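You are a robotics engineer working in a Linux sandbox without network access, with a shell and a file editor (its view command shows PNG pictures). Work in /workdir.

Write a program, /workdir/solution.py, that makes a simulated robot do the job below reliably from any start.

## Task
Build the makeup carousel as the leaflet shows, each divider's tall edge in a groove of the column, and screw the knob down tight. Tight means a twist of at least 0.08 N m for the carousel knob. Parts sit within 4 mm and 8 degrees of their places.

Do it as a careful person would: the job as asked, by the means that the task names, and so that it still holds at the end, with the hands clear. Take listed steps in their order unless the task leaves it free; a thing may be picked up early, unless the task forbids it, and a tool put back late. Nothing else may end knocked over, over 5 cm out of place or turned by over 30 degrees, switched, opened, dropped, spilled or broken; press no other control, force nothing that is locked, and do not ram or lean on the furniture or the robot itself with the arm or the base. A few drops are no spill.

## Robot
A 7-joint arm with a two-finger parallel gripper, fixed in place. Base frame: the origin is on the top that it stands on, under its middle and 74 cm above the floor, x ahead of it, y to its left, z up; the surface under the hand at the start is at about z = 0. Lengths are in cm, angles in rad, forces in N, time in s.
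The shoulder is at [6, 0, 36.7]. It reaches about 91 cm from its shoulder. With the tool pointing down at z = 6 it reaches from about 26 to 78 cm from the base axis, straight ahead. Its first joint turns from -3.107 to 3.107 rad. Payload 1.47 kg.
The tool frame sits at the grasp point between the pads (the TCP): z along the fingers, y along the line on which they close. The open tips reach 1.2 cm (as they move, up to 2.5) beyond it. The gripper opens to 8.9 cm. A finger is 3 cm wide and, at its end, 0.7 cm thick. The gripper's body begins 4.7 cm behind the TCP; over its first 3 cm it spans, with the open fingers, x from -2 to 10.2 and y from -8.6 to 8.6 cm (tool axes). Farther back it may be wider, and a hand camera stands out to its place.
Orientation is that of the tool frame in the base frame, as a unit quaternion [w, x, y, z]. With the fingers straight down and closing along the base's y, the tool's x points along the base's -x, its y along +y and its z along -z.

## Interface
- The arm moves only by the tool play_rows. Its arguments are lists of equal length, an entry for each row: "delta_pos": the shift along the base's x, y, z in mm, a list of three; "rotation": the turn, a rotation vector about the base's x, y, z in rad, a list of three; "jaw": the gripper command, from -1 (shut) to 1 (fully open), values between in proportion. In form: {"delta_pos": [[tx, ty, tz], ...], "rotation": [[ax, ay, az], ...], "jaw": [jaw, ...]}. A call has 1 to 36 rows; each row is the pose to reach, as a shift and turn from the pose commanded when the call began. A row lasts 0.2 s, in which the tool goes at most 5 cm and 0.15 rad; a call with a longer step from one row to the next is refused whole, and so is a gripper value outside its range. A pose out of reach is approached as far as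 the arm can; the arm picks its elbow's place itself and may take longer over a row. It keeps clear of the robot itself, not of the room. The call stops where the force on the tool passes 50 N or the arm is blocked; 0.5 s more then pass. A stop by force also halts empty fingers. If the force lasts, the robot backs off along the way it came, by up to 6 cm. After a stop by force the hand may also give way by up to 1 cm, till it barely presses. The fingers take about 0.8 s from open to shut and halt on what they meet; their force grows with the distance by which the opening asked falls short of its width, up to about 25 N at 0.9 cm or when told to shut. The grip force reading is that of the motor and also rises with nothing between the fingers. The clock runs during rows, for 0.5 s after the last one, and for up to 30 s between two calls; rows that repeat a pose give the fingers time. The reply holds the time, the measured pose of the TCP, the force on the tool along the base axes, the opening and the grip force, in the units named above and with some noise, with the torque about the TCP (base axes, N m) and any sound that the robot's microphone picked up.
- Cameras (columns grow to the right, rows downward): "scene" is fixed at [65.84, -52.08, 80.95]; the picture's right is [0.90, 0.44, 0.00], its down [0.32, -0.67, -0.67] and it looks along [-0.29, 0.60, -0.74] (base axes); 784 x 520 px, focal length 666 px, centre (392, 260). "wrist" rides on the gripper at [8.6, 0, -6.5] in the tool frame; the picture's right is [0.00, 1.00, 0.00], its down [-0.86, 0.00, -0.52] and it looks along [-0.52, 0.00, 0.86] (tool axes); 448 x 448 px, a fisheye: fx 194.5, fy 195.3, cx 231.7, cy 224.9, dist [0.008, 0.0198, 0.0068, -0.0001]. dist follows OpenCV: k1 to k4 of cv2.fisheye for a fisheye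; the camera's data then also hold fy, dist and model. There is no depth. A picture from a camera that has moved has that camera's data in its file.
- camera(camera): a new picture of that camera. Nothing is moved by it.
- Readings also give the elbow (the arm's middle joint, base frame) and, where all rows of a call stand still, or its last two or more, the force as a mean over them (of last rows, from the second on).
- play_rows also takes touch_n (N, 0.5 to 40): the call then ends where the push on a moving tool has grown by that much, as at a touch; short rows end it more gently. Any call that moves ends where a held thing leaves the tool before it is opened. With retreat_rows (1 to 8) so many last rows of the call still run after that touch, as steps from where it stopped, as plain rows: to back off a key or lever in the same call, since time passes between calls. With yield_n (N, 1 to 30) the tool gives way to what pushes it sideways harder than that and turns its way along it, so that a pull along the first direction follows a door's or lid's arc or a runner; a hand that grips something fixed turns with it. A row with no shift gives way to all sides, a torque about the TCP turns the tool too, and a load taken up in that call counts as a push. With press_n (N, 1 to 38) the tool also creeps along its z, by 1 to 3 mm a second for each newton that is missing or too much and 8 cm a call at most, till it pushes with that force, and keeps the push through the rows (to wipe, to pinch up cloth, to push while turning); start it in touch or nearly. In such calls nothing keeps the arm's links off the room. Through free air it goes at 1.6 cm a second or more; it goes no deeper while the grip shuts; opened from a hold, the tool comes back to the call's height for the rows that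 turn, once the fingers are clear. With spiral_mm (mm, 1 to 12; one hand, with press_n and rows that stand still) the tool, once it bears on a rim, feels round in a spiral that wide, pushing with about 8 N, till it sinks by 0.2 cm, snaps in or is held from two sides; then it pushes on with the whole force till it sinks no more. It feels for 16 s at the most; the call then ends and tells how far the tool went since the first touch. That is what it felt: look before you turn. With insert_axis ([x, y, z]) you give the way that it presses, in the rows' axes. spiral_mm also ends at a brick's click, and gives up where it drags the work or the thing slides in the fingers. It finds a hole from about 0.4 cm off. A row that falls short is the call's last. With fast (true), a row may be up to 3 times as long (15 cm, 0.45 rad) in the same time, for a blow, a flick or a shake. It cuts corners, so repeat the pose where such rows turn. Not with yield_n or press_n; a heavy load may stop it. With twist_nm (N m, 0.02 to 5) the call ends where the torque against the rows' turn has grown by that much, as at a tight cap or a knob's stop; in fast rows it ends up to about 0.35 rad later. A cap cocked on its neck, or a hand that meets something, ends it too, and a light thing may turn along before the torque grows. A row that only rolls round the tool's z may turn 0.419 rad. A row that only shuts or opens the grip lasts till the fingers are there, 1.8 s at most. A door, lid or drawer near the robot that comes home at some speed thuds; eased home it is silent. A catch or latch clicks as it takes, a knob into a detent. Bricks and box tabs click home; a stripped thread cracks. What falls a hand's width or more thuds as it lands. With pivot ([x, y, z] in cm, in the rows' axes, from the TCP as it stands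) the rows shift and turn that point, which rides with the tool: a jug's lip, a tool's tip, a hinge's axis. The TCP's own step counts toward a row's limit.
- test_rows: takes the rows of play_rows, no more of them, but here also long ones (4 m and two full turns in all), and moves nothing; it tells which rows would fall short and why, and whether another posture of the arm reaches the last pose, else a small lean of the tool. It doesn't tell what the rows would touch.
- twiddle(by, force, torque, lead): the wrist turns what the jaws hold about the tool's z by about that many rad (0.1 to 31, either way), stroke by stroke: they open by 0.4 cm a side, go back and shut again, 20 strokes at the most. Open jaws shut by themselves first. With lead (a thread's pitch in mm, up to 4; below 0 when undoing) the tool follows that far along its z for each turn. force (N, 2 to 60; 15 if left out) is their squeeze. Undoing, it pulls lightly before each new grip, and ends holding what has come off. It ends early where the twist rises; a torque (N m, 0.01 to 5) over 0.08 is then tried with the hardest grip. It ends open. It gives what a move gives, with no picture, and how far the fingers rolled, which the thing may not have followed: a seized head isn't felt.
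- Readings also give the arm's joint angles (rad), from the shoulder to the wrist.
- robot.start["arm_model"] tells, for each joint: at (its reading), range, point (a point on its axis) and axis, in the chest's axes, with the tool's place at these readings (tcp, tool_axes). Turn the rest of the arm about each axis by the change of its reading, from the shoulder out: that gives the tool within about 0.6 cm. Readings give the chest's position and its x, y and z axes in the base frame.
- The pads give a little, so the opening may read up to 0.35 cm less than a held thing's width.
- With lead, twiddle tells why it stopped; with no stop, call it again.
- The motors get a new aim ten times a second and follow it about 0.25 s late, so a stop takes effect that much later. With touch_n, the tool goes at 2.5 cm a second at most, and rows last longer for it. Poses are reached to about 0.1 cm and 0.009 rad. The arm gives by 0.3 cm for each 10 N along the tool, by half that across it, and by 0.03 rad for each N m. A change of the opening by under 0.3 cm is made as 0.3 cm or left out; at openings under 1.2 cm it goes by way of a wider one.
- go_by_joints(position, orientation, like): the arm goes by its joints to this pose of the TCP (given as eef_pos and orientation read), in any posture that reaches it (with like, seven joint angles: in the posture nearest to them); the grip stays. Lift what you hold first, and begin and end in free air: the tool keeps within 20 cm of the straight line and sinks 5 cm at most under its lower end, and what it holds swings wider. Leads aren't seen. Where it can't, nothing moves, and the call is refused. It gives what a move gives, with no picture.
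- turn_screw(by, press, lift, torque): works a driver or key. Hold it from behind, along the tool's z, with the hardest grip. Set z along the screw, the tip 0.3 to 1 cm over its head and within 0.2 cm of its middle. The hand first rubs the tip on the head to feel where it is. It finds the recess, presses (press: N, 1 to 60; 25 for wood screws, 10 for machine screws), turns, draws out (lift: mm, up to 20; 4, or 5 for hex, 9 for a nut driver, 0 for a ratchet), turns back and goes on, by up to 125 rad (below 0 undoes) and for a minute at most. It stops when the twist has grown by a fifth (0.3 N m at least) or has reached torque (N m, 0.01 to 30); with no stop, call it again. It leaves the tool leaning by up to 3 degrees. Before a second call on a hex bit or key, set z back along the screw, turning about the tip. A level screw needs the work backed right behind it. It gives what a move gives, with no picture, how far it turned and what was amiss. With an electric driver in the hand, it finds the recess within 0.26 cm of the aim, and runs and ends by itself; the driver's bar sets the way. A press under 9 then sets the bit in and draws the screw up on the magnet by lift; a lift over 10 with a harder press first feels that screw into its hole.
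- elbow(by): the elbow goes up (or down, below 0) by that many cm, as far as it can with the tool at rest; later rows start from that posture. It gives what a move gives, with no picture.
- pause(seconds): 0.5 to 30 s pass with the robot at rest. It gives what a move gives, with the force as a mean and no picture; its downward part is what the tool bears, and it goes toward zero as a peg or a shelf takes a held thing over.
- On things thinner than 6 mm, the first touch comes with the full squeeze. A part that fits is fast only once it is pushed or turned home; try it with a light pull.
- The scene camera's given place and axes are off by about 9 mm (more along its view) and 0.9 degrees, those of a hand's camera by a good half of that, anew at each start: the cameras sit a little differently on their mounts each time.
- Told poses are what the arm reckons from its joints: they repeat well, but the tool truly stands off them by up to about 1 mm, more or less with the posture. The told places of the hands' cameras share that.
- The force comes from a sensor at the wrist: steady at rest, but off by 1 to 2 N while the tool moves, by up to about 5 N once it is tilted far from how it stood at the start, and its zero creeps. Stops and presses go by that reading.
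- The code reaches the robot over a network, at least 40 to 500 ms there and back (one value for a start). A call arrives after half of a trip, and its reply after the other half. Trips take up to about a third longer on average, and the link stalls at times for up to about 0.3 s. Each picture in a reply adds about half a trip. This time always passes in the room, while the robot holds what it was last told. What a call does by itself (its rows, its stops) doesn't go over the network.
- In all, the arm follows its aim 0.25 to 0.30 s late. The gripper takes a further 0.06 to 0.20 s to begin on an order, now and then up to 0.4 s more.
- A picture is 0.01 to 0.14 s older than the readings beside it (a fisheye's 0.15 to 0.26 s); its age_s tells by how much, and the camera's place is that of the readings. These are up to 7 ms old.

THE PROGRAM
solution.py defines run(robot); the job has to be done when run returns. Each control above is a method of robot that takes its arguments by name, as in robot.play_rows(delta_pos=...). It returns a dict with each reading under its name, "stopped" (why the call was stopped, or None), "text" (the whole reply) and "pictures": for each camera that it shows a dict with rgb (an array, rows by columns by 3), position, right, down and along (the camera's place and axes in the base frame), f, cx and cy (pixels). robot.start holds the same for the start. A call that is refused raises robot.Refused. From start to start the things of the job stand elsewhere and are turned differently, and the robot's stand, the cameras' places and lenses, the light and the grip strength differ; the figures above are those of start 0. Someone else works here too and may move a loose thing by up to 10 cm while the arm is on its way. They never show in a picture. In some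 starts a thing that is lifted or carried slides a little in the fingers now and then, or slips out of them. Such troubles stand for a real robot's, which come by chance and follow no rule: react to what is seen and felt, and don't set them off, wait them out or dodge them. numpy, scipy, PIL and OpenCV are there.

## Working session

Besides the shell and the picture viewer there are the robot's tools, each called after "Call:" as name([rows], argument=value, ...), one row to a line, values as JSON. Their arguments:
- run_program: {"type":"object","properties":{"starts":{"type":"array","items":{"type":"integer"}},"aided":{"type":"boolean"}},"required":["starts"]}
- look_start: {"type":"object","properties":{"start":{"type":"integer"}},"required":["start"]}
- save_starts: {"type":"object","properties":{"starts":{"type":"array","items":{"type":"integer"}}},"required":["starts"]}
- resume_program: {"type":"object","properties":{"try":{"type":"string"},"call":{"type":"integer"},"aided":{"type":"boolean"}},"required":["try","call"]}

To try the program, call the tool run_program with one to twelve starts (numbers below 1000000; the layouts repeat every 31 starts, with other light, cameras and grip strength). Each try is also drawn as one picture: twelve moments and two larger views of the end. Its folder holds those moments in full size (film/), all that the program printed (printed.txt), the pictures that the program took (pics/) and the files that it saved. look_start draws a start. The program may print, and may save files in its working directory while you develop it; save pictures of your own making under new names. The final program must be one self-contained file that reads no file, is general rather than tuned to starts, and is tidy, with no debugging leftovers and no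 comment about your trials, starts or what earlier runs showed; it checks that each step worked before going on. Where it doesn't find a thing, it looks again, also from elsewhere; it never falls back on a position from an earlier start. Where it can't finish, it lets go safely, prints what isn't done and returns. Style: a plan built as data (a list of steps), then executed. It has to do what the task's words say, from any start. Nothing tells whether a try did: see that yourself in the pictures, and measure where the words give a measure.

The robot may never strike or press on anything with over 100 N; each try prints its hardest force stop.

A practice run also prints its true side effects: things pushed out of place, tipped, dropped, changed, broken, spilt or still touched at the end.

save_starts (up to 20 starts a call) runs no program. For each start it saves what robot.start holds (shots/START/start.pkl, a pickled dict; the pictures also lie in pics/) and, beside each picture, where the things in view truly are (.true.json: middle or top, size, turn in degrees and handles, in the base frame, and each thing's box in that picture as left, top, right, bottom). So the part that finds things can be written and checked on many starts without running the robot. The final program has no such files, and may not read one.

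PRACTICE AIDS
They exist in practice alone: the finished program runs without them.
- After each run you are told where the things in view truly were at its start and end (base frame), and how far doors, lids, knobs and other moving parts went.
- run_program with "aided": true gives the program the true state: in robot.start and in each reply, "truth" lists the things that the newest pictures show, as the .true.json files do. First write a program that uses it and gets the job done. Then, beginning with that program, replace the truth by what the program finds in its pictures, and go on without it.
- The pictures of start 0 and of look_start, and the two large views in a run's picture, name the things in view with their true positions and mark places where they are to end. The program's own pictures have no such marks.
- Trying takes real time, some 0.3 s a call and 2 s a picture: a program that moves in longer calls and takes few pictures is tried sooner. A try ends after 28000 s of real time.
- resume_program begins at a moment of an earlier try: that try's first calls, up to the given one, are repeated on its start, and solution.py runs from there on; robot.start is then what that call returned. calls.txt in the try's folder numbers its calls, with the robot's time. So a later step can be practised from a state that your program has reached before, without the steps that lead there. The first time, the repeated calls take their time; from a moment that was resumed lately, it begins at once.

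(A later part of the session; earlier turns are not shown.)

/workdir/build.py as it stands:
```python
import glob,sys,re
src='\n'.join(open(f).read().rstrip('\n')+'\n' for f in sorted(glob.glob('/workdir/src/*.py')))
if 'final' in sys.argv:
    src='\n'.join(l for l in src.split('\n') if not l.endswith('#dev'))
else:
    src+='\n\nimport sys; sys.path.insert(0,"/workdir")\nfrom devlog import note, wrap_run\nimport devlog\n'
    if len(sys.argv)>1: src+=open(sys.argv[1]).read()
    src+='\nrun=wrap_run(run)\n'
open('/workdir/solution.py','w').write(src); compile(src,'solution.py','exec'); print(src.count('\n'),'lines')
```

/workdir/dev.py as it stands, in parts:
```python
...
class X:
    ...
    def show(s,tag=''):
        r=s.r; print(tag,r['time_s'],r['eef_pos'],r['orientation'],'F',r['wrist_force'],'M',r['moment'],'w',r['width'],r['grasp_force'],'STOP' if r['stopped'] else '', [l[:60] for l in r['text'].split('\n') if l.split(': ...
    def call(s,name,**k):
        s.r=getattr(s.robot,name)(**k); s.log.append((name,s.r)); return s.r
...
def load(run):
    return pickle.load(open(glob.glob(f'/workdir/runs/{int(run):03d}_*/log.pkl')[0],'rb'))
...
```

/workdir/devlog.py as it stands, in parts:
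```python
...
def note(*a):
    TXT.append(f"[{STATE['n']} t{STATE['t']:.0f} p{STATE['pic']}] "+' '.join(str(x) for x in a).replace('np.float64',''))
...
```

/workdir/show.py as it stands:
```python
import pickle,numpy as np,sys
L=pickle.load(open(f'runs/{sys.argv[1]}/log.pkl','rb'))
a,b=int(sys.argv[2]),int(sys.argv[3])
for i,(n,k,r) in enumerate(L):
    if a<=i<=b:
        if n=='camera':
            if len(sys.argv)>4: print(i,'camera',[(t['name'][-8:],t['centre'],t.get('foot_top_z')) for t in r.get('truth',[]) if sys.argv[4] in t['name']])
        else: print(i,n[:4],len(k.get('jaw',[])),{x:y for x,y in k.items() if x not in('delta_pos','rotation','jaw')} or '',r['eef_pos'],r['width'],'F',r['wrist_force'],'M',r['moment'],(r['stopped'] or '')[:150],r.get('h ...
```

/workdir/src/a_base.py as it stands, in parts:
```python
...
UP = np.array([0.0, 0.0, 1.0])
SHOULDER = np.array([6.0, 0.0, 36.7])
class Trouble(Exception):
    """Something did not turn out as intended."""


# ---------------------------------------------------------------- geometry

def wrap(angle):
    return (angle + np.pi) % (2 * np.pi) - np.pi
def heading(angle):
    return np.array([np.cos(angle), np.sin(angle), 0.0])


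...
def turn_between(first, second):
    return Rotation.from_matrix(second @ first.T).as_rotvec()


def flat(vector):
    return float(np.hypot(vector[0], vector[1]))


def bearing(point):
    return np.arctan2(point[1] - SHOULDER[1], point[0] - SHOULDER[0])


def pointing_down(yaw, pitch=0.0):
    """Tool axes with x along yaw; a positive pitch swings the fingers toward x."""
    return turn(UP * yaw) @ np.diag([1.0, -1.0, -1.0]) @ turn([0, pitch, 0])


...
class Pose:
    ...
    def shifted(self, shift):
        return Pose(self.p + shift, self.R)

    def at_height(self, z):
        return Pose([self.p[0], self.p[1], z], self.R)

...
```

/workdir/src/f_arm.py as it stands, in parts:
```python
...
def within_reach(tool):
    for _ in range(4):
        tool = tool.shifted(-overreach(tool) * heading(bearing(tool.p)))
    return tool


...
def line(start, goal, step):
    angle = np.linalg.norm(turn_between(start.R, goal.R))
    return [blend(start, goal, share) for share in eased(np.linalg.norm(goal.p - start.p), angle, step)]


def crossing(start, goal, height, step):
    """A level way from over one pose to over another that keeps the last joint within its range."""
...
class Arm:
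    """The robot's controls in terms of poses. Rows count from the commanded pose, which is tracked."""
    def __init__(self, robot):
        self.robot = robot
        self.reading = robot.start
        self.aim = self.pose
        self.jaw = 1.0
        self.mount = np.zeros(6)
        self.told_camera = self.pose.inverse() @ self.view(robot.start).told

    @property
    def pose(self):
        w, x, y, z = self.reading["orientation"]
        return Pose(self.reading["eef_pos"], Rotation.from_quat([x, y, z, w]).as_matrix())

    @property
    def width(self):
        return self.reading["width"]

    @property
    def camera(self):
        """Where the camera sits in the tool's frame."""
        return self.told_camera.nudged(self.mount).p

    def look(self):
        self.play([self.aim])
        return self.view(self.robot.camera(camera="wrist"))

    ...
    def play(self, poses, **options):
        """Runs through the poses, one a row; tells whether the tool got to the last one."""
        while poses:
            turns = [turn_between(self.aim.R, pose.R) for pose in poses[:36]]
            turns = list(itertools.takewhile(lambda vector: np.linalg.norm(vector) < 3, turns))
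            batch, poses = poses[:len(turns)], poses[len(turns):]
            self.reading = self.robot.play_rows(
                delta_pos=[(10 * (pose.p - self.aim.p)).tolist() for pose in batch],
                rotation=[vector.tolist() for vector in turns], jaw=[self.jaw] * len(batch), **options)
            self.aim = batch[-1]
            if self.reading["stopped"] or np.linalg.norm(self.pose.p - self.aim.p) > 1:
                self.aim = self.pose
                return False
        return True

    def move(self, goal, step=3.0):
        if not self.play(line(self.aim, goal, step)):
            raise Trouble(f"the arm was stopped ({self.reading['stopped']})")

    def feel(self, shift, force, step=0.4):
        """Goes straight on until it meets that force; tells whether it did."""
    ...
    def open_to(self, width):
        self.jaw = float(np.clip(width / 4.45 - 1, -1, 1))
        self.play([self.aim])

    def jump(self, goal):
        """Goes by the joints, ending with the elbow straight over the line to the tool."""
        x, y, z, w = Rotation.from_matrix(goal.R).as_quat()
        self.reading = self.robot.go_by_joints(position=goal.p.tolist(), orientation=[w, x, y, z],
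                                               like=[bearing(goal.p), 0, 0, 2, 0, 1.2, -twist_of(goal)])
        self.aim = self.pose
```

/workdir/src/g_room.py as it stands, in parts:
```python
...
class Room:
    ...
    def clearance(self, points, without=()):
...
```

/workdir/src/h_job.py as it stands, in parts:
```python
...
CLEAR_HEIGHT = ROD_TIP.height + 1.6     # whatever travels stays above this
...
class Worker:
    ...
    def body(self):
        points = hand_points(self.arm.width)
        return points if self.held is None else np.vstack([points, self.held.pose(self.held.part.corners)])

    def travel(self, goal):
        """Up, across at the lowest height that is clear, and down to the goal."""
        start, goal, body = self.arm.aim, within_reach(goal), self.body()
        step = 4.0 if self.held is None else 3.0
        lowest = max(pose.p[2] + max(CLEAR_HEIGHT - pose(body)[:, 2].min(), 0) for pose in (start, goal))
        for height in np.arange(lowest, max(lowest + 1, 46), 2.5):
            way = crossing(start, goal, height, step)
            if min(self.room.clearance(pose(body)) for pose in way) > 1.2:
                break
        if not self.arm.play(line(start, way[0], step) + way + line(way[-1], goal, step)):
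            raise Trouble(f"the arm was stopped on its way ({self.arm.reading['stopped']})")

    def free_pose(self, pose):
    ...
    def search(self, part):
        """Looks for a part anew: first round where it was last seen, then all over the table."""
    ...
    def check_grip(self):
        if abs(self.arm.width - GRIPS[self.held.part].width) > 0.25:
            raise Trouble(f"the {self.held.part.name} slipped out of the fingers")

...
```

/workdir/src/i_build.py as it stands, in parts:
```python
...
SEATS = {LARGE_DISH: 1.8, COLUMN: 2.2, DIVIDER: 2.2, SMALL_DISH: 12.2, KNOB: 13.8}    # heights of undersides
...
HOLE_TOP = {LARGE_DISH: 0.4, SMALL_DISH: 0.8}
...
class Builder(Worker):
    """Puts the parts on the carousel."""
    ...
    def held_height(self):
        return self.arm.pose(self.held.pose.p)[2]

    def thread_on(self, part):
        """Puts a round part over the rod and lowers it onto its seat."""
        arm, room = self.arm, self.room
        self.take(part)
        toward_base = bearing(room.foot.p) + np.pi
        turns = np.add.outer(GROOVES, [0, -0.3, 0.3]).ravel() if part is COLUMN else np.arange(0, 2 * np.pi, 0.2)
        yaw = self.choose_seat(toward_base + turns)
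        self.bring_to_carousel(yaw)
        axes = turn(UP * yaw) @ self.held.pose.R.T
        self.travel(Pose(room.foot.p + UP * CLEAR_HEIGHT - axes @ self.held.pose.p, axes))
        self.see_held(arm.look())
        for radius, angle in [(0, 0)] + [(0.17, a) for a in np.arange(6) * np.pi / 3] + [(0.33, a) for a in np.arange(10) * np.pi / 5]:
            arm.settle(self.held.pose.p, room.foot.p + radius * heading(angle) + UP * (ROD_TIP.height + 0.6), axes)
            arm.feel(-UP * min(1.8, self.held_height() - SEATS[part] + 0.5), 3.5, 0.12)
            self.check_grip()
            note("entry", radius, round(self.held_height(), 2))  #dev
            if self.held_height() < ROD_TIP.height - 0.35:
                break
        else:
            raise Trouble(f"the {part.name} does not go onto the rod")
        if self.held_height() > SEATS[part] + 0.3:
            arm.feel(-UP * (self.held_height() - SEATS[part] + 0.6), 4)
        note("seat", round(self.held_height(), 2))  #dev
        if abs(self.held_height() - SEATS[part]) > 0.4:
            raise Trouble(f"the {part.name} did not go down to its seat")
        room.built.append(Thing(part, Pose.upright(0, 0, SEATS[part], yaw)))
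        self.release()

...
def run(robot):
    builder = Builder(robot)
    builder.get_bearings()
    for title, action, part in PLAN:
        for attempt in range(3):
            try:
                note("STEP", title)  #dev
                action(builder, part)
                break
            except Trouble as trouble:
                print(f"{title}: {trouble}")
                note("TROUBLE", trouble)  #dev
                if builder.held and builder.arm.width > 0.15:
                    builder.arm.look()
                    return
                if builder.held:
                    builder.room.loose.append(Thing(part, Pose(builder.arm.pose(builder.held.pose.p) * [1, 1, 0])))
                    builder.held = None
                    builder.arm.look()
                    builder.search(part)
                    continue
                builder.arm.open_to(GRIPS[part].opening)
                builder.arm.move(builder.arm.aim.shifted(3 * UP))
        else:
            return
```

```bash
cd /workdir; cat mont.py; cat > pv.py <<'E'
"""pv.py out cols scale run:call[:crop] ... -> montage of logged wrist pictures"""
import sys,pickle,cv2,numpy as np
def pic(run,i,cam='wrist'):
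    L=pickle.load(open(f'/workdir/runs/{run}/log.pkl','rb'))
    return cv2.imdecode(L[i][2]['pictures'][cam]['rgb'],1)[...,::-1]
if __name__=='__main__':
    cols,scale=int(sys.argv[1]),float(sys.argv[2]); ims=[]
    for a in sys.argv[3:]:
        p=a.split(':'); im=pic(p[0],int(p[1]))
        if len(p)>2: x0,y0,x1,y1=map(int,p[2].split(',')); im=im[y0:y1,x0:x1]
        ims.append(cv2.resize(im,None,fx=scale,fy=scale,interpolation=cv2.INTER_CUBIC))
    while len(ims)%cols: ims.append(ims[0]*0)
    cv2.imwrite('/workdir/tmp/o.png',np.vstack([np.hstack(ims[i:i+cols]) for i in range(0,len(ims),cols)]))
E
python pv.py 4 1.5 018_start5:75:110,100,350,400 018_start5:78:110,100,350,400 018_start5:100:110,100,350,400 018_start5:103:110,100,350,400; python show.py 018_start3 36 40; python - <<'E'
import pickle,numpy as np
L=pickle.load(open('/workdir/runs/018_start3/log.pkl','rb'))
for i in (35,37,38,39): print(L[i][2]['joint angles'],L[i][2]['elbow'],L[i][2]['orientation'])
print(np.round(L[39][1]['delta_pos'],0))
E
```

```text
import sys,cv2,numpy as np
def mont(files,cols,out,scale=1.0,labels=None):
    ims=[cv2.imread(f) if isinstance(f,str) else f for f in files]
    ims=[cv2.resize(i,None,fx=scale,fy=scale,interpolation=cv2.INTER_AREA if scale<1 else cv2.INTER_CUBIC) for i in ims]
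    h=max(i.shape[0] for i in ims); w=max(i.shape[1] for i in ims)
    rows=(len(ims)+cols-1)//cols
    M=np.zeros((rows*h,cols*w,3),np.uint8)
    for k,i in enumerate(ims):
        y,x=(k//cols)*h,(k%cols)*w
        M[y:y+i.shape[0],x:x+i.shape[1]]=i
        if labels: cv2.putText(M,str(labels[k]),(x+4,y+16),0,0.55,(0,255,255),1,cv2.LINE_AA)
    cv2.imwrite(out,M)
37 play 1  [42.28, -36.8, 25.98] 2.35 F [0.0, -0.1, -0.2] M [0.02, 0.0, 0.01]  
38 play 36  [26.26, -7.68, 25.96] 2.35 F [-0.1, 0.0, -0.4] M [0.0, 0.0, 0.01]  
39 play 5  [26.1, -7.51, 21.78] 2.35 F [0.1, 0.0, 0.1] M [0.0, 0.02, 0.0]  
40 play 1  [26.08, -7.51, 21.75] 2.35 F [0.0, -0.1, -0.1] M [0.01, 0.01, 0.0]  
[-1.169, 0.243, 0.403, 1.96, -0.119, 0.962, -1.946] [12.52, -10.0, 63.98] [0.0, 0.814, 0.581, -0.001]
[-1.169, 0.243, 0.403, 1.96, -0.119, 0.962, -1.946] [12.52, -10.0, 63.98] [0.0, 0.814, 0.581, -0.001]
[-1.237, -1.262, 0.782, 2.885, 0.749, 1.447, -0.349] [0.71, 26.5, 49.22] [-0.002, 0.938, -0.347, 0.003]
[-1.199, -1.23, 0.913, 2.969, 0.878, 1.337, -0.335] [0.19, 26.2, 49.5] [-0.001, 0.935, -0.355, 0.001]
[[ -1.   2.   0.]
 [ -1.   2.   0.]
 [ -1.   2. -19.]
 [ -1.   2. -56.]
 [ -1.   2. -75.]]
```

View /workdir/tmp/o.png

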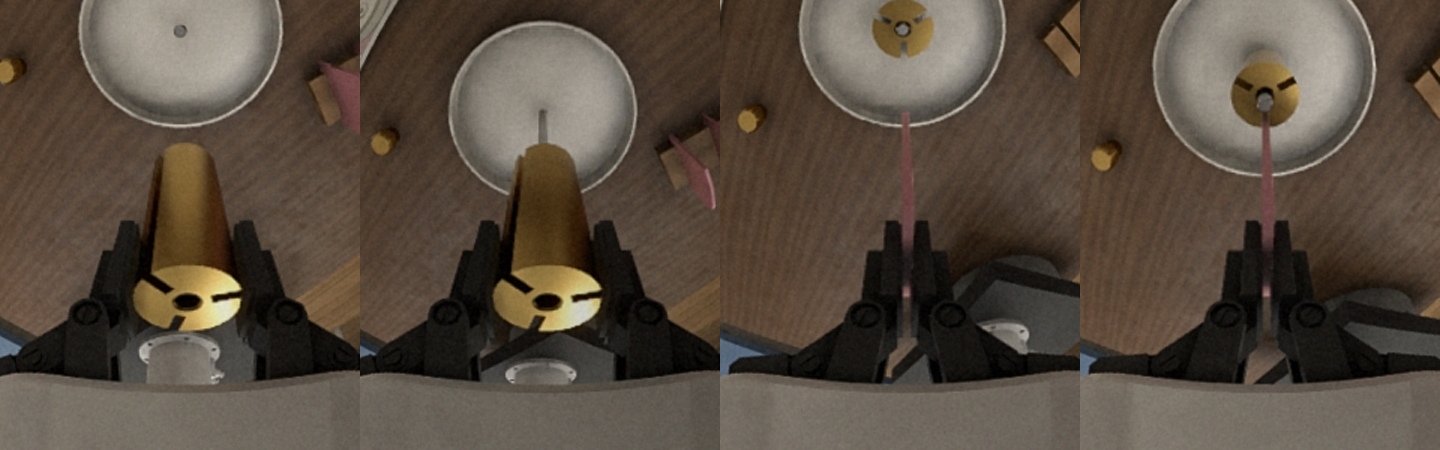

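```bash
cd /workdir; cat > x1.py <<'E'
def run(robot):
    arm=Arm(robot)
    arm.move(arm.aim.at_height(40),4)
    first=True
    for b in (-1.2,-0.6,-0.3,0,0.6,1.2):
        here=SHOULDER*[1,1,0]+36*heading(b)+UP*30
        arm.jump(Pose(here,pointing_down(b)))
        for tw in (0,1.5,-1.5,2.7):
            out=[]
            for z in (3,10,18,26):
                R=pointing_down(b+tw)
                poses=[Pose(here,R)]+[Pose(SHOULDER*[1,1,0]+r*heading(b)+UP*z,R) for r in range(34,13,-1)]
                r=robot.test_rows(delta_pos=[(10*(p.p-arm.aim.p)).tolist() for p in poses],rotation=[turn_between(arm.aim.R,p.R).tolist() for p in poses],jaw=[0.0]*len(poses))
                if first: print(r); first=False
                import re
                t=r['text']; m=re.search(r'row (\d+): ([^;]*);',t)
                out.append((36-int(m.group(1)),m.group(2)[-14:]) if m else t[:40])
            print(b,tw,out)
E
python build.py x1.py
```

```text
1148 lines
```

Call:
run_program(starts=[3], aided=true)

```text
start 3: the program ran to its end; ended at 17 s after 103 calls; force stops 0; side effects: none; picture: runs/019_start3/film.png
truly, at the start (base frame, cm): carousel foot middle [50.7, -14.4, 7.1], turned -134.0 degrees; large carousel dish middle [23.0, -9.3, 1.4], turned 128.0 degrees; grooved column middle [37.6, -25.1, 5.0], turned -86.0 degrees; carousel divider middle [37.7, -36.6, 5.4], turned -138.0 degrees; carousel divider middle [41.0, -40.4, 5.4], turned -138.0 degrees; carousel divider middle [44.4, -44.1, 5.4], turned -138.0 degrees; small carousel dish middle [71.9, -28.5, 1.2], turned -163.0 degrees; carousel knob middle [54.9, -1.8, 1.7], turned 12.0 degrees; slotted block middle [41.0, -40.4, 1.1], turned -48.0 degrees
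truly, at the end (base frame, cm): carousel foot middle [50.7, -14.4, 7.1], turned -134.0 degrees; large carousel dish middle [23.0, -9.3, 1.4], turned 128.0 degrees; grooved column middle [37.6, -25.1, 5.0], turned -86.0 degrees; carousel divider middle [37.7, -36.6, 5.4], turned -138.0 degrees; carousel divider middle [41.0, -40.4, 5.4], turned -138.0 degrees; carousel divider middle [44.4, -44.1, 5.4], turned -138.0 degrees; small carousel dish middle [71.9, -28.5, 1.2], turned -163.0 degrees; carousel knob middle [54.9, -1.8, 1.7], turned 12.0 degrees
dy"), (17, ' the shoulder)'), (15, ' the shoulder)'), 'every row is in reach']
-1.2 1.5 [(22, "e robot's body"), (20, "e robot's body"), (14, ' the shoulder)'), (14, "e robot's body")]
-1.2 -1.5 [(22, "e robot's body"), (20, "e robot's body"), (17, "e robot's body"), (14, "e robot's body")]
-1.2 2.7 [(23, "e robot's body"), (17, "e robot's body"), (15, "e robot's body"), (15, "e robot's body")]
-0.6 0 [(14, "e robot's body"), (17, "e robot's body"), (14, ' the shoulder)'), 'every row is in reach']
-0.6 1.5 [(18, "e robot's body"), (17, "e robot's body"), (14, ' the shoulder)'), (14, "e robot's body")]
-0.6 -1.5 [(18, "e robot's body"), (17, "e robot's body"), (14, ' the shoulder)'), (14, "e robot's body")]
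-0.6 2.7 [(17, "e robot's body"), (17, "e robot's body"), (15, "e robot's body"), (15, "e robot's body")]
-0.3 0 ['every row is in reach', (17, "e robot's body"), (14, ' the shoulder)'), 'every row is in reach']
-0.3 1.5 [(16, "e robot's body"), (17, "e robot's body"), (14, ' the shoulder)'), (14, "e robot's body")]
-0.3 -1.5 [(18, "e robot's body"), (17, ' the shoulder)'), (15, ' the shoulder)'), (14, "e robot's body")]
-0.3 2.7 [(17, "e robot's body"), (17, "e robot's body"), (15, "e robot's body"), (15, "e robot's body")]
0 0 ['every row is in reach', (17, ' the shoulder)'), (15, ' the shoulder)'), 'every row is in reach']
0 1.5 [(16, "e robot's body"), (17, "e robot's body"), (14, ' the shoulder)'), (14, "e robot's body")]
0 -1.5 [(16, "e robot's body"), (17, "e robot's body"), (14, ' the shoulder)'), (14, "e robot's body")]
0 2.7 [(17, "e robot's body"), (17, "e robot's body"), (15, "e robot's body"), (15, "e robot's body")]
0.6 0 [(15, "e robot's body"), (17, ' the shoulder)'), (15, ' the shoulder)'), 'every row is in reach']
0.6 1.5 [(18, "e robot's body"), (17, ' the shoulder)'), (15, ' the shoulder)'), (14, "e robot's body")]
0.6 -1.5 [(18, "e robot's body"), (17, "e robot's body"), (14, ' the shoulder)'), (14, "e robot's body")]
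0.6 2.7 [(21, "e robot's body"), (17, "e robot's body"), (15, "e robot's body"), (15, "e robot's body")]
1.2 0 [(25, "e robot's body"), (22, "e robot's body"), (14, ' the shoulder)'), 'every row is in reach']
1.2 1.5 [(31, "e robot's body"), (28, "e robot's body"), (14, ' the shoulder)'), (14, "e robot's body")]
1.2 -1.5 [(30, "e robot's body"), (28, "e robot's body"), (14, ' the shoulder)'), (14, "e robot's body")]
1.2 2.7 [(31, "e robot's body"), (20, "e robot's body"), (15, "e robot's body"), (15, "e robot's body")]
```

```bash
cd /workdir; python - <<'E'
import re
def sub(f,a,b):
    s=open(f).read(); assert a in s,(f,a); open(f,'w').write(s.replace(a,b))
sub('src/a_base.py','''    """Something did not turn out as intended."""
''','''    """Something did not turn out as intended."""


class Slipped(Trouble):
    """The held part has left the fingers."""
''')
sub('src/f_arm.py','''            self.aim = batch[-1]
            if self.reading["stopped"] or np.linalg.norm(self.pose.p - self.aim.p) > 1:
                self.aim = self.pose
                return False
''','''            self.aim = batch[-1]
            if self.reading["stopped"] or np.linalg.norm(self.pose.p - self.aim.p) > 1:
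                self.aim = self.pose
                if "left the tool" in (self.reading["stopped"] or ""):
                    raise Slipped("it slipped out of the fingers")
                return False
''')
sub('src/f_arm.py','''    def jump(self, goal):''','''    def raise_elbow(self):
        """Brings an elbow that has wandered sideways back over the line to the tool."""
        if abs((self.reading["elbow"] - SHOULDER) @ heading(bearing(self.pose.p) + np.pi / 2)) > 10:
            self.reading = self.robot.elbow(by=30)
            note("elbow", self.reading["elbow"], np.round(self.pose.p - self.aim.p, 2))  #dev
            self.aim = self.pose

    def jump(self, goal):''')
sub('src/f_arm.py','''    @property
    def camera(self):''','''    @property
    def force(self):
        return np.array(self.reading["wrist_force"])

    @property
    def camera(self):''')
sub('src/h_job.py','''        start, goal, body = self.arm.aim, within_reach(goal), self.body()
        step = 4.0 if self.held is None else 3.0
        lowest = max(pose.p[2] + max(CLEAR_HEIGHT - pose(body)[:, 2].min(), 0) for pose in (start, goal))
        for height in np.arange(lowest, max(lowest + 1, 46), 2.5):
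            way = crossing(start, goal, height, step)
            if min(self.room.clearance(pose(body)) for pose in way) > 1.2:
                break
        if not self.arm.play(line(start, way[0], step) + way + line(way[-1], goal, step)):
            raise Trouble(f"the arm was stopped on its way ({self.arm.reading['stopped']})")
''','''        arm, goal, body = self.arm, within_reach(goal), self.body()
        step = 4.0 if self.held is None else 3.0
        for _ in range(3):
            lowest = max(pose.p[2] + max(CLEAR_HEIGHT - pose(body)[:, 2].min(), 0) for pose in (arm.aim, goal))
            for height in np.arange(lowest, max(lowest + 1, 46), 2.5):
                way = crossing(arm.aim, goal, height, step)
                if min(self.room.clearance(pose(body)) for pose in way) > 1.2:
                    break
            across = arm.play(line(arm.aim, way[0], step) + way)
            if arm.reading["stopped"]:
                break
            arm.raise_elbow()
            if across and (way[-1].p[2] < goal.p[2] + 0.1 or arm.play(line(arm.aim, goal, step))):
                return
        raise Trouble(f"the arm was stopped on its way ({arm.reading['stopped']})")
''')
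sub('src/h_job.py','''            raise Trouble(f"the {self.held.part.name} slipped out of the fingers")''','''            raise Slipped("it slipped out of the fingers")''')
sub('src/i_build.py','''    def thread_on(self, part):''','''    def lower(self, height, hanging, step=0.4):
        """Lowers the held part along its guide, easing off sideways loads, until it is borne or that low."""
        arm = self.arm
        for _ in range(8):
            if self.held_height() < height + 0.1 or not arm.feel(-UP * (self.held_height() - height), 6, step):
                return
            arm.play([arm.aim])
            load = arm.force - hanging
            note("   load", round(self.held_height(), 2), np.round(load, 1))  #dev
            if load[2] > max(2, flat(load)):
                return
            arm.play([arm.aim.shifted(load * [0.03, 0.03, 0])])

    def thread_on(self, part):''')
sub('src/i_build.py','''            arm.feel(-UP * min(1.8, self.held_height() - SEATS[part] + 0.5), 3.5, 0.12)
''','''            hanging = arm.force
            arm.feel(-UP * min(1.8, self.held_height() - SEATS[part] + 0.5), 3.5, 0.12)
''')
sub('src/i_build.py','''            arm.feel(-UP * (self.held_height() - SEATS[part] + 0.6), 4)
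        note("seat", round(self.held_height(), 2))  #dev
        if abs(self.held_height() - SEATS[part]) > 0.4:
''','''            self.lower(SEATS[part] - 0.4, hanging)
        note("seat", round(self.held_height(), 2), np.round(arm.force - hanging, 1))  #dev
        if self.held_height() > SEATS[part] + 0.4:
''')
sub('src/i_build.py','''                if builder.held and builder.arm.width > 0.15:''','''                if builder.held and not isinstance(trouble, Slipped):''')
sub('src/i_build.py','''                    builder.arm.look()
                    builder.search(part)
''','''                    builder.arm.look()
                    builder.arm.open_to(5)
                    builder.search(part)
''')
sub('src/i_build.py','for attempt in range(3):','for attempt in range(6):')
E
cat > x2.py <<'E'
_see=Builder.see_held
def true_held(self):
    part=self.held.part; exp=self.arm.pose(self.held.pose(part.middle))
    T=[t for t in devlog.LOG[-1][2].get('truth',[]) if part.name.split()[-1] in t['name'] and part.name.split()[0] in t['name']]
    if not T: return None,None
    t=min(T,key=lambda t:np.linalg.norm(t['centre']-exp)); return t,(t['centre']-exp)@self.arm.pose.R
def see(self,view):
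    self.check_grip()
    t,d=true_held(self)
    if t: note('TRUEHELD',self.held.part.name,np.round(d,2),'h',round(t['foot_top_z'][1]-t['foot_top_z'][0],1),'tilt',t['tilt'],'w',self.arm.width)
    if self.held.part in HOLE_TOP: return _see(self,view)
    if t and np.linalg.norm(d)>0.3: self.held.pose=self.held.pose.shifted(d*[1,0,1])
Builder.see_held=see
_search=Builder.search
def search(self,part):
    try: _search(self,part)
    finally:
        for n,k,r in devlog.LOG[::-1]:
            T=[t for t in r.get('truth',[]) if part.name.split()[-1] in t['name'] and part.name.split()[0] in t['name']]
            if T: note('RESTING',[(t['centre'],t['tilt'],t['foot_top_z']) for t in T]); break
Builder.search=search
E
python build.py x2.py
```

```text
1189 lines
```

Call:
run_program(starts=[1,2,3,4,5,7,9,10,11,12], aided=true)

```text
start 1: the program ran to its end; ended at 731 s after 306 calls; force stops 0; side effects: none; picture: runs/020_start1/film.png
truly, at the start (base frame, cm): carousel foot middle [48.1, -9.7, 7.1], turned -140.0 degrees; large carousel dish middle [28.8, 4.8, 1.4], turned 134.0 degrees; grooved column middle [42.5, 20.8, 5.0], turned 29.0 degrees; carousel divider middle [34.0, -26.5, 5.4], turned -98.0 degrees; carousel divider middle [39.0, -27.2, 5.4], turned -98.0 degrees; carousel divider middle [43.9, -27.9, 5.4], turned -98.0 degrees; small carousel dish middle [63.3, -32.2, 1.2], turned -73.0 degrees; carousel knob middle [27.0, -17.4, 1.7], turned -5.0 degrees; slotted block middle [39.0, -27.2, 1.1], turned -8.0 degrees
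truly, at the end (base frame, cm): large carousel dish middle [48.2, -9.8, 3.2], turned 164.0 degrees; carousel divider middle [43.1, -10.0, 7.0], turned -175.0 degrees; carousel divider middle [50.4, -5.2, 7.0], turned 63.0 degrees; carousel divider middle [50.8, -13.9, 7.0], turned -58.0 degrees; small carousel dish middle [48.1, -9.7, 13.4], turned -62.0 degrees; carousel knob middle [48.1, -9.7, 14.7], turned 23.0 degrees; slotted block middle [39.0, -27.2, 1.1], turned -8.0 degrees; leaflet middle [70.7, 5.8, 13.3], turned -43.0 degrees
put the third divider in a groove: it slipped out of the fingers

start 2: the program ran to its end; ended at 268 s after 130 calls; force stops 0; side effects: none; picture: runs/020_start2/film.png
truly, at the start (base frame, cm): carousel foot middle [42.7, 12.7, 7.1], turned 121.0 degrees; large carousel dish middle [23.7, 23.2, 1.4], turned 137.0 degrees; grooved column middle [32.5, 36.6, 5.0], turned 35.0 degrees; carousel divider middle [36.3, -7.1, 5.4], turned -156.0 degrees; carousel divider middle [38.3, -11.7, 5.4], turned -156.0 degrees; carousel divider middle [40.3, -16.3, 5.4], turned -156.0 degrees; small carousel dish middle [57.4, -1.4, 1.2], turned 42.0 degrees; carousel knob middle [25.4, 5.0, 1.7], turned -131.0 degrees; leaflet middle [59.4, 32.7, 13.3], turned -45.0 degrees
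truly, at the end (base frame, cm): carousel foot middle [42.7, 12.7, 7.1], turned 121.0 degrees; large carousel dish middle [42.7, 12.8, 3.2], turned 127.0 degrees; grooved column middle [35.4, 34.4, 2.0], turned -32.0 degrees; carousel divider middle [36.3, -7.1, 5.4], turned -156.0 degrees; carousel divider middle [38.3, -11.7, 5.4], turned -156.0 degrees; carousel divider middle [40.3, -16.3, 5.4], turned -156.0 degrees; small carousel dish middle [57.4, -1.4, 1.2], turned 42.0 degrees; carousel knob middle [25.4, 5.0, 1.7], turned -131.0 degrees; leaflet middle [59.5, 32.8, 13.3], turned -45.0 degrees; slotted block middle [38.3, -11.7, 1.1], turned -66.0 degrees
put the column over the rod: it slipped out of the fingers
CRASH

start 3: the program ran to its end; ended at 150 s after 112 calls; force stops 0; side effects: none; picture: runs/020_start3/film.png
truly, at the start (base frame, cm): carousel foot middle [50.7, -14.4, 7.1], turned -134.0 degrees; large carousel dish middle [23.0, -9.3, 1.4], turned 128.0 degrees; grooved column middle [37.6, -25.1, 5.0], turned -86.0 degrees; carousel divider middle [37.7, -36.6, 5.4], turned -138.0 degrees; carousel divider middle [41.0, -40.4, 5.4], turned -138.0 degrees; carousel divider middle [44.4, -44.1, 5.4], turned -138.0 degrees; small carousel dish middle [71.9, -28.5, 1.2], turned -163.0 degrees; carousel knob middle [54.9, -1.8, 1.7], turned 12.0 degrees; slotted block middle [41.0, -40.4, 1.1], turned -48.0 degrees
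truly, at the end (base frame, cm): carousel foot middle [50.7, -14.4, 7.1], turned -134.0 degrees; large carousel dish middle [23.0, -9.3, 1.4], turned 128.0 degrees; grooved column middle [37.6, -25.1, 5.0], turned -86.0 degrees; carousel divider middle [37.7, -36.6, 5.4], turned -138.0 degrees; carousel divider middle [41.0, -40.4, 5.4], turned -138.0 degrees; carousel divider middle [44.4, -44.1, 5.4], turned -138.0 degrees; small carousel dish middle [71.9, -28.5, 1.2], turned -163.0 degrees; carousel knob middle [54.9, -1.8, 1.7], turned 12.0 degrees; slotted block middle [41.0, -40.4, 1.1], turned -48.0 degrees; leaflet middle [65.7, 6.3, 13.3], turned -45.0 degrees
put the large dish over the rod: the arm was stopped on its way (None)
put the large dish over the rod: the arm was stopped on its way (None)
put the large dish over the rod: the arm was stopped on its way (None)
put the large dish over the rod: the arm was stopped on its way (None)
put the large dish over the rod: the arm was stopped on its way (None)
put the large dish over the rod: the arm was stopped on its way (None)

start 4: the program ran to its end; ended at 511 s after 252 calls; force stops 0; side effects: mc knob is still touched; picture: runs/020_start4/film.png
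truly, at the start (base frame, cm): carousel foot middle [51.8, -2.5, 7.1], turned 53.0 degrees; large carousel dish middle [29.1, 12.3, 1.4], turned 144.0 degrees; grooved column middle [45.9, 25.8, 5.0], turned 80.0 degrees; carousel divider middle [54.5, -22.6, 5.4], turned -132.0 degrees; carousel divider middle [58.3, -25.9, 5.4], turned -132.0 degrees; carousel divider middle [62.0, -29.2, 5.4], turned -132.0 degrees; small carousel dish middle [65.6, -13.7, 1.2], turned 140.0 degrees; carousel knob middle [36.4, -4.7, 1.7], turned -96.0 degrees; slotted block middle [58.3, -25.9, 1.1], turned -42.0 degrees; leaflet middle [69.8, 12.5, 13.3], turned -43.0 degrees
truly, at the end (base frame, cm): carousel foot middle [51.8, -2.5, 7.1], turned 53.0 degrees; large carousel dish middle [51.8, -2.5, 3.2], turned 89.0 degrees; grooved column middle [51.7, -2.5, 7.2], turned -52.0 degrees; carousel divider middle [47.0, -0.7, 7.0], turned 159.0 degrees; carousel divider middle [52.4, -7.5, 7.0], turned -82.0 degrees; carousel divider middle [55.6, 0.6, 7.0], turned 38.0 degrees; small carousel dish middle [51.8, -2.4, 13.4], turned 141.0 degrees; carousel knob middle [43.8, -1.5, 17.6], turned 45.0 degrees; leaflet middle [69.8, 12.5, 13.3], turned -43.0 degrees; slotted block middle [58.3, -25.9, 1.1], turned -42.0 degrees
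set the knob on the rod: the carousel is no longer where it was

start 5: the program ran to its end; ended at 629 s after 268 calls; force stops 0; side effects: none; picture: runs/020_start5/film.png
truly, at the start (base frame, cm): carousel foot middle [33.7, -32.6, 7.1], turned -128.0 degrees; large carousel dish middle [27.9, -6.0, 1.4], turned 126.0 degrees; grooved column middle [50.4, -3.6, 5.0], turned 68.0 degrees; carousel divider middle [16.5, -39.8, 5.4], turned 164.0 degrees; carousel divider middle [15.2, -44.6, 5.4], turned 164.0 degrees; carousel divider middle [13.8, -49.4, 5.4], turned 164.0 degrees; small carousel dish middle [42.6, -57.1, 1.2], turned 10.0 degrees; carousel knob middle [46.5, -18.0, 1.7], turned 84.0 degrees; leaflet middle [64.1, -35.0, 13.3], turned -89.0 degrees
truly, at the end (base frame, cm): large carousel dish middle [33.6, -32.4, 3.2], turned 129.0 degrees; carousel divider middle [31.9, -27.7, 7.0], turned 111.0 degrees; carousel divider middle [30.5, -36.3, 7.0], turned -130.0 degrees; small carousel dish middle [33.7, -32.4, 13.4], turned 3.0 degrees; carousel knob middle [33.7, -32.4, 14.7], turned -21.0 degrees; slotted block middle [15.2, -44.6, 1.1], turned -106.0 degrees; leaflet middle [64.1, -35.0, 13.3], turned -89.0 degrees

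start 7: the program ran to its end; ended at 618 s after 276 calls; force stops 0; side effects: none; picture: runs/020_start7/film.png
truly, at the start (base frame, cm): carousel foot middle [31.3, -19.5, 7.1], turned -158.0 degrees; large carousel dish middle [38.5, 10.4, 1.4], turned 129.0 degrees; grooved column middle [33.9, 29.3, 5.0], turned -139.0 degrees; carousel divider middle [48.1, -5.3, 5.4], turned -149.0 degrees; carousel divider middle [50.7, -9.6, 5.4], turned -149.0 degrees; carousel divider middle [53.3, -13.9, 5.4], turned -149.0 degrees; small carousel dish middle [75.6, -8.8, 1.2], turned 150.0 degrees; carousel knob middle [57.2, -27.6, 1.7], turned -72.0 degrees; slotted block middle [50.7, -9.6, 1.1], turned -59.0 degrees
truly, at the end (base frame, cm): large carousel dish middle [31.3, -19.6, 3.2], turned 113.0 degrees; carousel divider middle [29.2, -24.1, 7.0], turned -114.0 degrees; carousel divider middle [36.2, -19.0, 7.0], turned 5.0 degrees; small carousel dish middle [31.3, -19.5, 13.4], turned 107.0 degrees; carousel knob middle [31.3, -19.6, 14.7], turned -81.0 degrees; slotted block middle [50.7, -9.6, 1.1], turned -59.0 degrees

start 9: the program ran to its end; ended at 421 s after 248 calls; force stops 0; side effects: mc knob is still touched; picture: runs/020_start9/film.png
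truly, at the start (base frame, cm): carousel foot middle [43.1, -14.1, 7.1], turned -44.0 degrees; large carousel dish middle [29.1, 3.5, 1.4], turned 140.0 degrees; grooved column middle [50.2, 2.3, 5.0], turned -26.0 degrees; carousel divider middle [53.0, -23.6, 5.4], turned -123.0 degrees; carousel divider middle [57.2, -26.2, 5.4], turned -123.0 degrees; carousel divider middle [61.4, -28.9, 5.4], turned -123.0 degrees; small carousel dish middle [69.3, -17.6, 1.2], turned -139.0 degrees; carousel knob middle [23.1, -12.6, 1.7], turned -15.0 degrees; slotted block middle [57.2, -26.2, 1.1], turned -33.0 degrees
truly, at the end (base frame, cm): carousel foot middle [43.1, -14.2, 7.1], turned -44.0 degrees; large carousel dish middle [43.1, -14.2, 3.2], turned 162.0 degrees; carousel divider middle [38.4, -12.4, 7.0], turned 159.0 degrees; carousel divider middle [43.8, -19.2, 7.0], turned -81.0 degrees; carousel divider middle [47.1, -11.2, 7.0], turned 38.0 degrees; small carousel dish middle [43.1, -14.2, 13.4], turned -154.0 degrees; carousel knob middle [33.7, -11.2, 17.7], turned 25.0 degrees; slotted block middle [57.2, -26.3, 1.1], turned -33.0 degrees; leaflet middle [68.2, 9.9, 13.3], turned -45.0 degrees
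set the knob on the rod: the carousel is no longer where it was

start 10: the program ran to its end; ended at 613 s after 268 calls; force stops 0; side effects: none; picture: runs/020_start10/film.png
truly, at the start (base frame, cm): carousel foot middle [33.6, -25.9, 7.1], turned 40.0 degrees; large carousel dish middle [43.1, -2.3, 1.4], turned -131.0 degrees; grooved column middle [57.7, -8.8, 5.0], turned 31.0 degrees; carousel divider middle [55.5, -20.6, 5.4], turned -159.0 degrees; carousel divider middle [57.3, -25.3, 5.4], turned -159.0 degrees; carousel divider middle [59.1, -30.0, 5.4], turned -159.0 degrees; small carousel dish middle [75.4, -18.1, 1.2], turned 45.0 degrees; carousel knob middle [64.9, -40.4, 1.7], turned 150.0 degrees; leaflet middle [71.9, 11.8, 13.3], turned -44.0 degrees
truly, at the end (base frame, cm): large carousel dish middle [33.7, -25.8, 3.2], turned -176.0 degrees; carousel divider middle [31.2, -21.5, 7.0], turned 120.0 degrees; carousel divider middle [31.0, -30.2, 7.0], turned -121.0 degrees; carousel divider middle [38.6, -26.0, 7.0], turned -2.0 degrees; small carousel dish middle [33.7, -25.9, 13.4], turned 25.0 degrees; carousel knob middle [33.7, -25.9, 14.7], turned 148.0 degrees; slotted block middle [57.3, -25.3, 1.1], turned -69.0 degrees

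start 11: the program ran to its end; ended at 292 s after 167 calls; force stops 0; side effects: mc divider0 is still touched; picture: runs/020_start11/film.png
truly, at the start (base frame, cm): carousel foot middle [45.4, 29.8, 7.1], turned -88.0 degrees; large carousel dish middle [20.6, 23.2, 1.4], turned 178.0 degrees; grooved column middle [32.2, 44.4, 5.0], turned 88.0 degrees; carousel divider middle [63.5, 28.2, 5.4], turned -108.0 degrees; carousel divider middle [68.2, 26.6, 5.4], turned -108.0 degrees; carousel divider middle [73.0, 25.0, 5.4], turned -108.0 degrees; small carousel dish middle [45.8, 46.9, 1.2], turned -12.0 degrees; carousel knob middle [40.4, 14.0, 1.7], turned -131.0 degrees; slotted block middle [68.2, 26.6, 1.1], turned -18.0 degrees
truly, at the end (base frame, cm): carousel foot middle [45.4, 29.8, 7.1], turned -88.0 degrees; large carousel dish middle [45.4, 29.8, 3.2], turned 144.0 degrees; grooved column middle [45.4, 29.7, 7.2], turned 27.0 degrees; carousel divider middle [42.2, 25.5, 17.0], turned -124.0 degrees; carousel divider middle [68.2, 26.6, 5.4], turned -108.0 degrees; carousel divider middle [73.0, 25.0, 5.4], turned -108.0 degrees; small carousel dish middle [45.8, 46.9, 1.2], turned -12.0 degrees; carousel knob middle [40.4, 14.0, 1.7], turned -131.0 degrees; slotted block middle [68.2, 26.6, 1.1], turned -18.0 degrees; leaflet middle [45.7, 66.3, 13.3], turned -1.0 degrees
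put the first divider in a groove: the divider does not go into the groove

start 12: the program ran to its end; ended at 709 s after 317 calls; force stops 0; side effects: none; picture: runs/020_start12/film.png
truly, at the start (base frame, cm): carousel foot middle [40.3, 2.4, 7.1], turned 140.0 degrees; large carousel dish middle [24.6, 24.4, 1.4], turned 164.0 degrees; grooved column middle [49.8, 10.6, 5.0], turned 7.0 degrees; carousel divider middle [42.5, -15.6, 5.4], turned -106.0 degrees; carousel divider middle [47.4, -17.0, 5.4], turned -106.0 degrees; carousel divider middle [52.2, -18.3, 5.4], turned -106.0 degrees; small carousel dish middle [58.4, -6.5, 1.2], turned -146.0 degrees; carousel knob middle [43.7, 18.6, 1.7], turned -107.0 degrees; slotted block middle [47.4, -17.0, 1.1], turned -16.0 degrees
truly, at the end (base frame, cm): large carousel dish middle [40.2, 2.4, 3.2], turned 63.0 degrees; carousel divider middle [35.4, 0.9, 7.0], turned -163.0 degrees; carousel divider middle [41.4, 7.3, 7.0], turned 77.0 degrees; carousel divider middle [43.9, -1.2, 7.0], turned -45.0 degrees; small carousel dish middle [40.3, 2.4, 13.4], turned -131.0 degrees; carousel knob middle [40.3, 2.4, 14.7], turned -53.0 degrees; slotted block middle [47.2, -16.9, 1.1], turned -16.0 degrees; leaflet middle [55.9, 28.5, 13.3], turned -44.0 degrees
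```

```bash
cd /workdir
for s in 1 2 4 5 7 9 10 11 12; do echo == $s; grep "TRUEHELD\|TROUBLE\|RESTING\|<<.*left\|Error\|load" runs/020_start$s/notes.txt | awk '!/TRUEHELD/ || !/\[ ?-?0\.[01]?[0-9]? +-?0\.[01]?[0-9]? +-?0\.[01]?[0-9]? *\]/' | cut -c1-150 | sed 's/the commanded.*//'; done; grep -A12 CRASH runs/020_start2/notes.txt | tail -8;  sed -n 5,12p runs/020_start3/notes.txt | cut -c1-220
```

```text
== 1
[58 t121 p15] TRUEHELD large dish [ 0.03 -0.1  -0.33] h 3.4 tilt 1 w 0.49
[97 t197 p19]    load 2.14 [0.  1.  1.7]
[100 t200 p19]    load 2.15 [0.3 0.2 1.3]
[103 t203 p19]    load 2.15 [-0.4  0.3  1.7]
[106 t206 p19]    load 2.15 [-0.1  0.1  1.7]
[109 t210 p19]    load 2.15 [ 0.5 -0.1  0.4]
[112 t212 p19]    load 2.15 [0.  0.  1.3]
[115 t216 p19]    load 2.16 [-0.4  0.   1.6]
[118 t219 p19]    load 2.16 [-0.3  0.3  1.4]
[165 t322 p26] TRUEHELD divider [0.04 0.05 0.58] h 9.7 tilt 1 w 0.4
[196 t383 p29]    << play_rows stopped in row 5: the held thing left the tool; 
[196 t383 p29] TROUBLE it slipped out of the fingers
[218 t425 p36] RESTING [([43.1, -10.1, 7.0], 0, [2.2, 11.8]), ([50.4, -5.3, 7.0], 0, [2.2, 11.8]), ([44.0, -28.0, 5.4], 0, [0.6, 10.2])]
[260 t507 p44] TRUEHELD small dish [ 0.04 -0.1  -0.24] h 2.5 tilt 1 w 0.52
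== 2
[82 t162 p17]    << play_rows heard: thud | stopped in row 19: the held thing left the tool; 
[82 t162 p17] TROUBLE it slipped out of the fingers
[130 t268 p33] RESTING [([35.4, 34.4, 2.0], 90, [-0.7, 4.7])]
== 4
[60 t131 p15] TRUEHELD large dish [-0.01 -0.08 -0.29] h 3.3 tilt 1 w 0.47
[66 t141 p15]    load 12.49 [-1.7 -0.1  0.1]
[99 t215 p19]    load 2.18 [ 0.1 -0.3  1.4]
[102 t218 p19]    load 2.18 [ 0.  -0.4  1.6]
[105 t222 p19]    load 2.18 [ 0.  -0.4  1.4]
[108 t225 p19]    load 2.18 [ 0.  -0.1  1.4]
[111 t229 p19]    load 2.18 [-0.1 -0.3  1.6]
[114 t232 p19]    load 2.18 [ 0.  -0.2  1.4]
[117 t236 p19]    load 2.18 [ 0.  -0.2  1.4]
[120 t239 p19]    load 2.18 [-0.1 -0.2  1.5]
[163 t328 p26] TRUEHELD divider [0.24 0.06 0.06] h 9.7 tilt 0 w 0.4
[166 t332 p27] TRUEHELD divider [ 0.27 -0.03  0.01] h 9.6 tilt 0 w 0.4
[226 t460 p35] TRUEHELD small dish [-0.01 -0.08 -0.37] h 2.4 tilt 0 w 0.58
[250 t509 p38] TROUBLE the carousel is no longer where it was
== 5
[59 t119 p15] TRUEHELD large dish [-0.03 -0.01 -0.23] h 3.2 tilt 1 w 0.48
[87 t178 p19]    load 2.21 [ 0.3 -0.8  1.2]
[90 t181 p19]    load 2.21 [ 0.  -0.5  1.1]
[93 t184 p19]    load 2.18 [ 0.1 -0.5  1.5]
[96 t187 p19]    load 2.18 [-0.6 -0.3  1.7]
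[99 t190 p19]    load 2.2 [-0.4 -0.4  1.6]
[102 t192 p19]    load 2.2 [ 0.5 -0.5  1.5]
[105 t195 p19]    load 2.2 [-0.3 -0.3  1.6]
[108 t198 p19]    load 2.2 [-0.4  0.   1.4]
[176 t333 p30] TRUEHELD divider [ 0.14 -0.02  2.33] h 9.7 tilt 1 w 0.41
[221 t409 p34] TRUEHELD small dish [-0.05 -0.02  0.38] h 2.6 tilt 1 w 0.55
[224 t413 p35] TRUEHELD small dish [ 0.02 -0.01 -0.33] h 2.6 tilt 1 w 0.55
== 7
[68 t126 p15]    load 12.62 [-0.4 -0.2 -0.4]
[102 t190 p19]    load 2.2 [-0.3 -1.2  0.9]
[105 t193 p19]    load 2.2 [-0.1  0.1  1.2]
[108 t196 p19]    load 2.2 [0.  0.2 0.8]
[111 t198 p19]    load 2.2 [0.  0.1 1. ]
[114 t201 p19]    load 2.2 [-0.3  0.   1.1]
[117 t204 p19]    load 2.19 [0.  0.1 0.8]
[120 t206 p19]    load 2.21 [-0.3 -0.6  0.9]
[123 t209 p19]    load 2.21 [-0.4  0.2  1. ]
== 9
[58 t112 p15] TRUEHELD large dish [-0.11  0.1  -0.22] h 3.0 tilt 0 w 0.44
[68 t125 p15]    load 12.48 [0.3 1.6 0.3]
[96 t178 p19]    load 2.23 [-0.5  0.   1. ]
[99 t181 p19]    load 2.23 [-0.4  0.   1.3]
[102 t184 p19]    load 2.23 [-0.7 -0.2  1.3]
[105 t186 p19]    load 2.23 [-0.3  0.   1. ]
[108 t189 p19]    load 2.23 [-0.5  0.1  1.1]
[111 t192 p19]    load 2.23 [-0.4  0.3  0.9]
[114 t194 p19]    load 2.23 [-0.6  0.3  1. ]
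[117 t197 p19]    load 2.21 [-0.3  0.6  1.2]
[226 t388 p35] TRUEHELD small dish [ 0.05 -0.05 -0.43] h 2.5 tilt 1 w 0.57
[246 t420 p38] TROUBLE the carousel is no longer where it was
== 10
[59 t108 p15] TRUEHELD large dish [-0.02 -0.12 -0.34] h 3.1 tilt 1 w 0.43
[94 t173 p19]    load 5.1 [-2.6 -1.  -0.3]
[97 t177 p19]    load 2.21 [-0.5 -0.3  1.1]
[100 t180 p19]    load 2.21 [-0.3  0.3  1.2]
[103 t182 p19]    load 2.21 [-0.4  0.2  1.5]
[106 t185 p19]    load 2.21 [-0.7  0.2  1.2]
[109 t188 p19]    load 2.21 [-0.4  0.1  1.3]
[112 t191 p19]    load 2.21 [-0.1  0.3  1.3]
[115 t194 p19]    load 2.19 [ 0.  -1.4  0.8]
[229 t390 p35] TRUEHELD small dish [ 0.13 -0.05 -0.43] h 2.5 tilt 0 w 0.55
== 11
[58 t118 p15] TRUEHELD large dish [-0.06 -0.09 -0.35] h 3.2 tilt 1 w 0.43
[82 t166 p18] TRUEHELD column [-0.02 -0.11  0.48] h 10.0 tilt 0 w 3.91
[94 t189 p19]    load 2.21 [-0.6  0.8  1.2]
[97 t192 p19]    load 2.21 [-0.5  0.1  1.2]
[100 t196 p19]    load 2.21 [-0.3  0.4  1.1]
[103 t200 p19]    load 2.2 [0.3 1.  0.7]
[106 t203 p19]    load 2.21 [-0.2  0.1  1.1]
[109 t206 p19]    load 2.19 [0.  0.8 1. ]
[112 t210 p19]    load 2.2 [-0.2  0.2  1.1]
[115 t213 p19]    load 2.19 [0.3 0.8 0.9]
[132 t245 p22] TRUEHELD divider [ 0.12 -0.09  2.12] h 9.6 tilt 1 w 0.41
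[165 t291 p23] TROUBLE the divider does not go into the groove
== 12
[59 t119 p15] TRUEHELD large dish [-0.08 -0.09  0.35] h 3.1 tilt 1 w 0.52
[79 t159 p18] TRUEHELD column [ 0.39 -0.07  0.21] h 10.2 tilt 2 w 3.96
[141 t240 p19]    load 2.24 [-3.4  0.1  2.1]
[144 t242 p19]    load 2.24 [-0.4 -0.3  0.9]
[147 t245 p19]    load 2.24 [-0.5 -0.1  1.4]
[150 t248 p19]    load 2.24 [-0.1 -0.2  1.2]
[153 t251 p19]    load 2.24 [-0.2 -0.2  1.6]
[156 t254 p19]    load 2.24 [ 0.  -0.1  1.2]
[159 t257 p19]    load 2.24 [-0.4  0.   1.6]
[162 t260 p19]    load 2.24 [-0.3  0.   1.6]
[278 t482 p35] TRUEHELD small dish [-0.03  0.02 -0.29] h 2.5 tilt 0 w 0.56
    self.bring_to_carousel(yaw)
    ~~~~~~~~~~~~~~~~~~~~~~^^^^^
  File "solution.py", line 1016, in bring_to_carousel
    view = self.look_from(self.sight_pose(self.room.foot.p, tool.R, tool.p[2]))
  File "solution.py", line 760, in look_from
    self.travel(pose)
    ~~~~~~~~~~~^^^^^^
  File "solution.py", line 740, in travel
[39 t72 p11] grasp large dish ((2.938868785389358), ((-0.720098297930262), -1, 0))
[43 t85 p11]    << elbow out of reach, approached as far as the arm can: row 1
[43 t85 p11] elbow [0.6, 26.6, 48.91] [-0.03 -0.04 -0.02]
[44 t86 p11]    << play_rows out of reach, approached as far as the arm can: row 2 (row 2: the arm would meet the robot's body; short by 1.2 cm and 0.0 rad)
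[46 t88 p11]    << elbow out of reach, approached as far as the arm can: row 1
[46 t88 p11] elbow [-0.18, 25.8, 50.21] [ 0.03 -0.01  0.03]
[47 t89 p11]    << play_rows out of reach, approached as far as the arm can: row 1 (row 1: the arm would meet the robot's body; short by 1.6 cm and 0.0 rad)
[49 t91 p11]    << elbow out of reach, approached as far as the arm can: row 1
```

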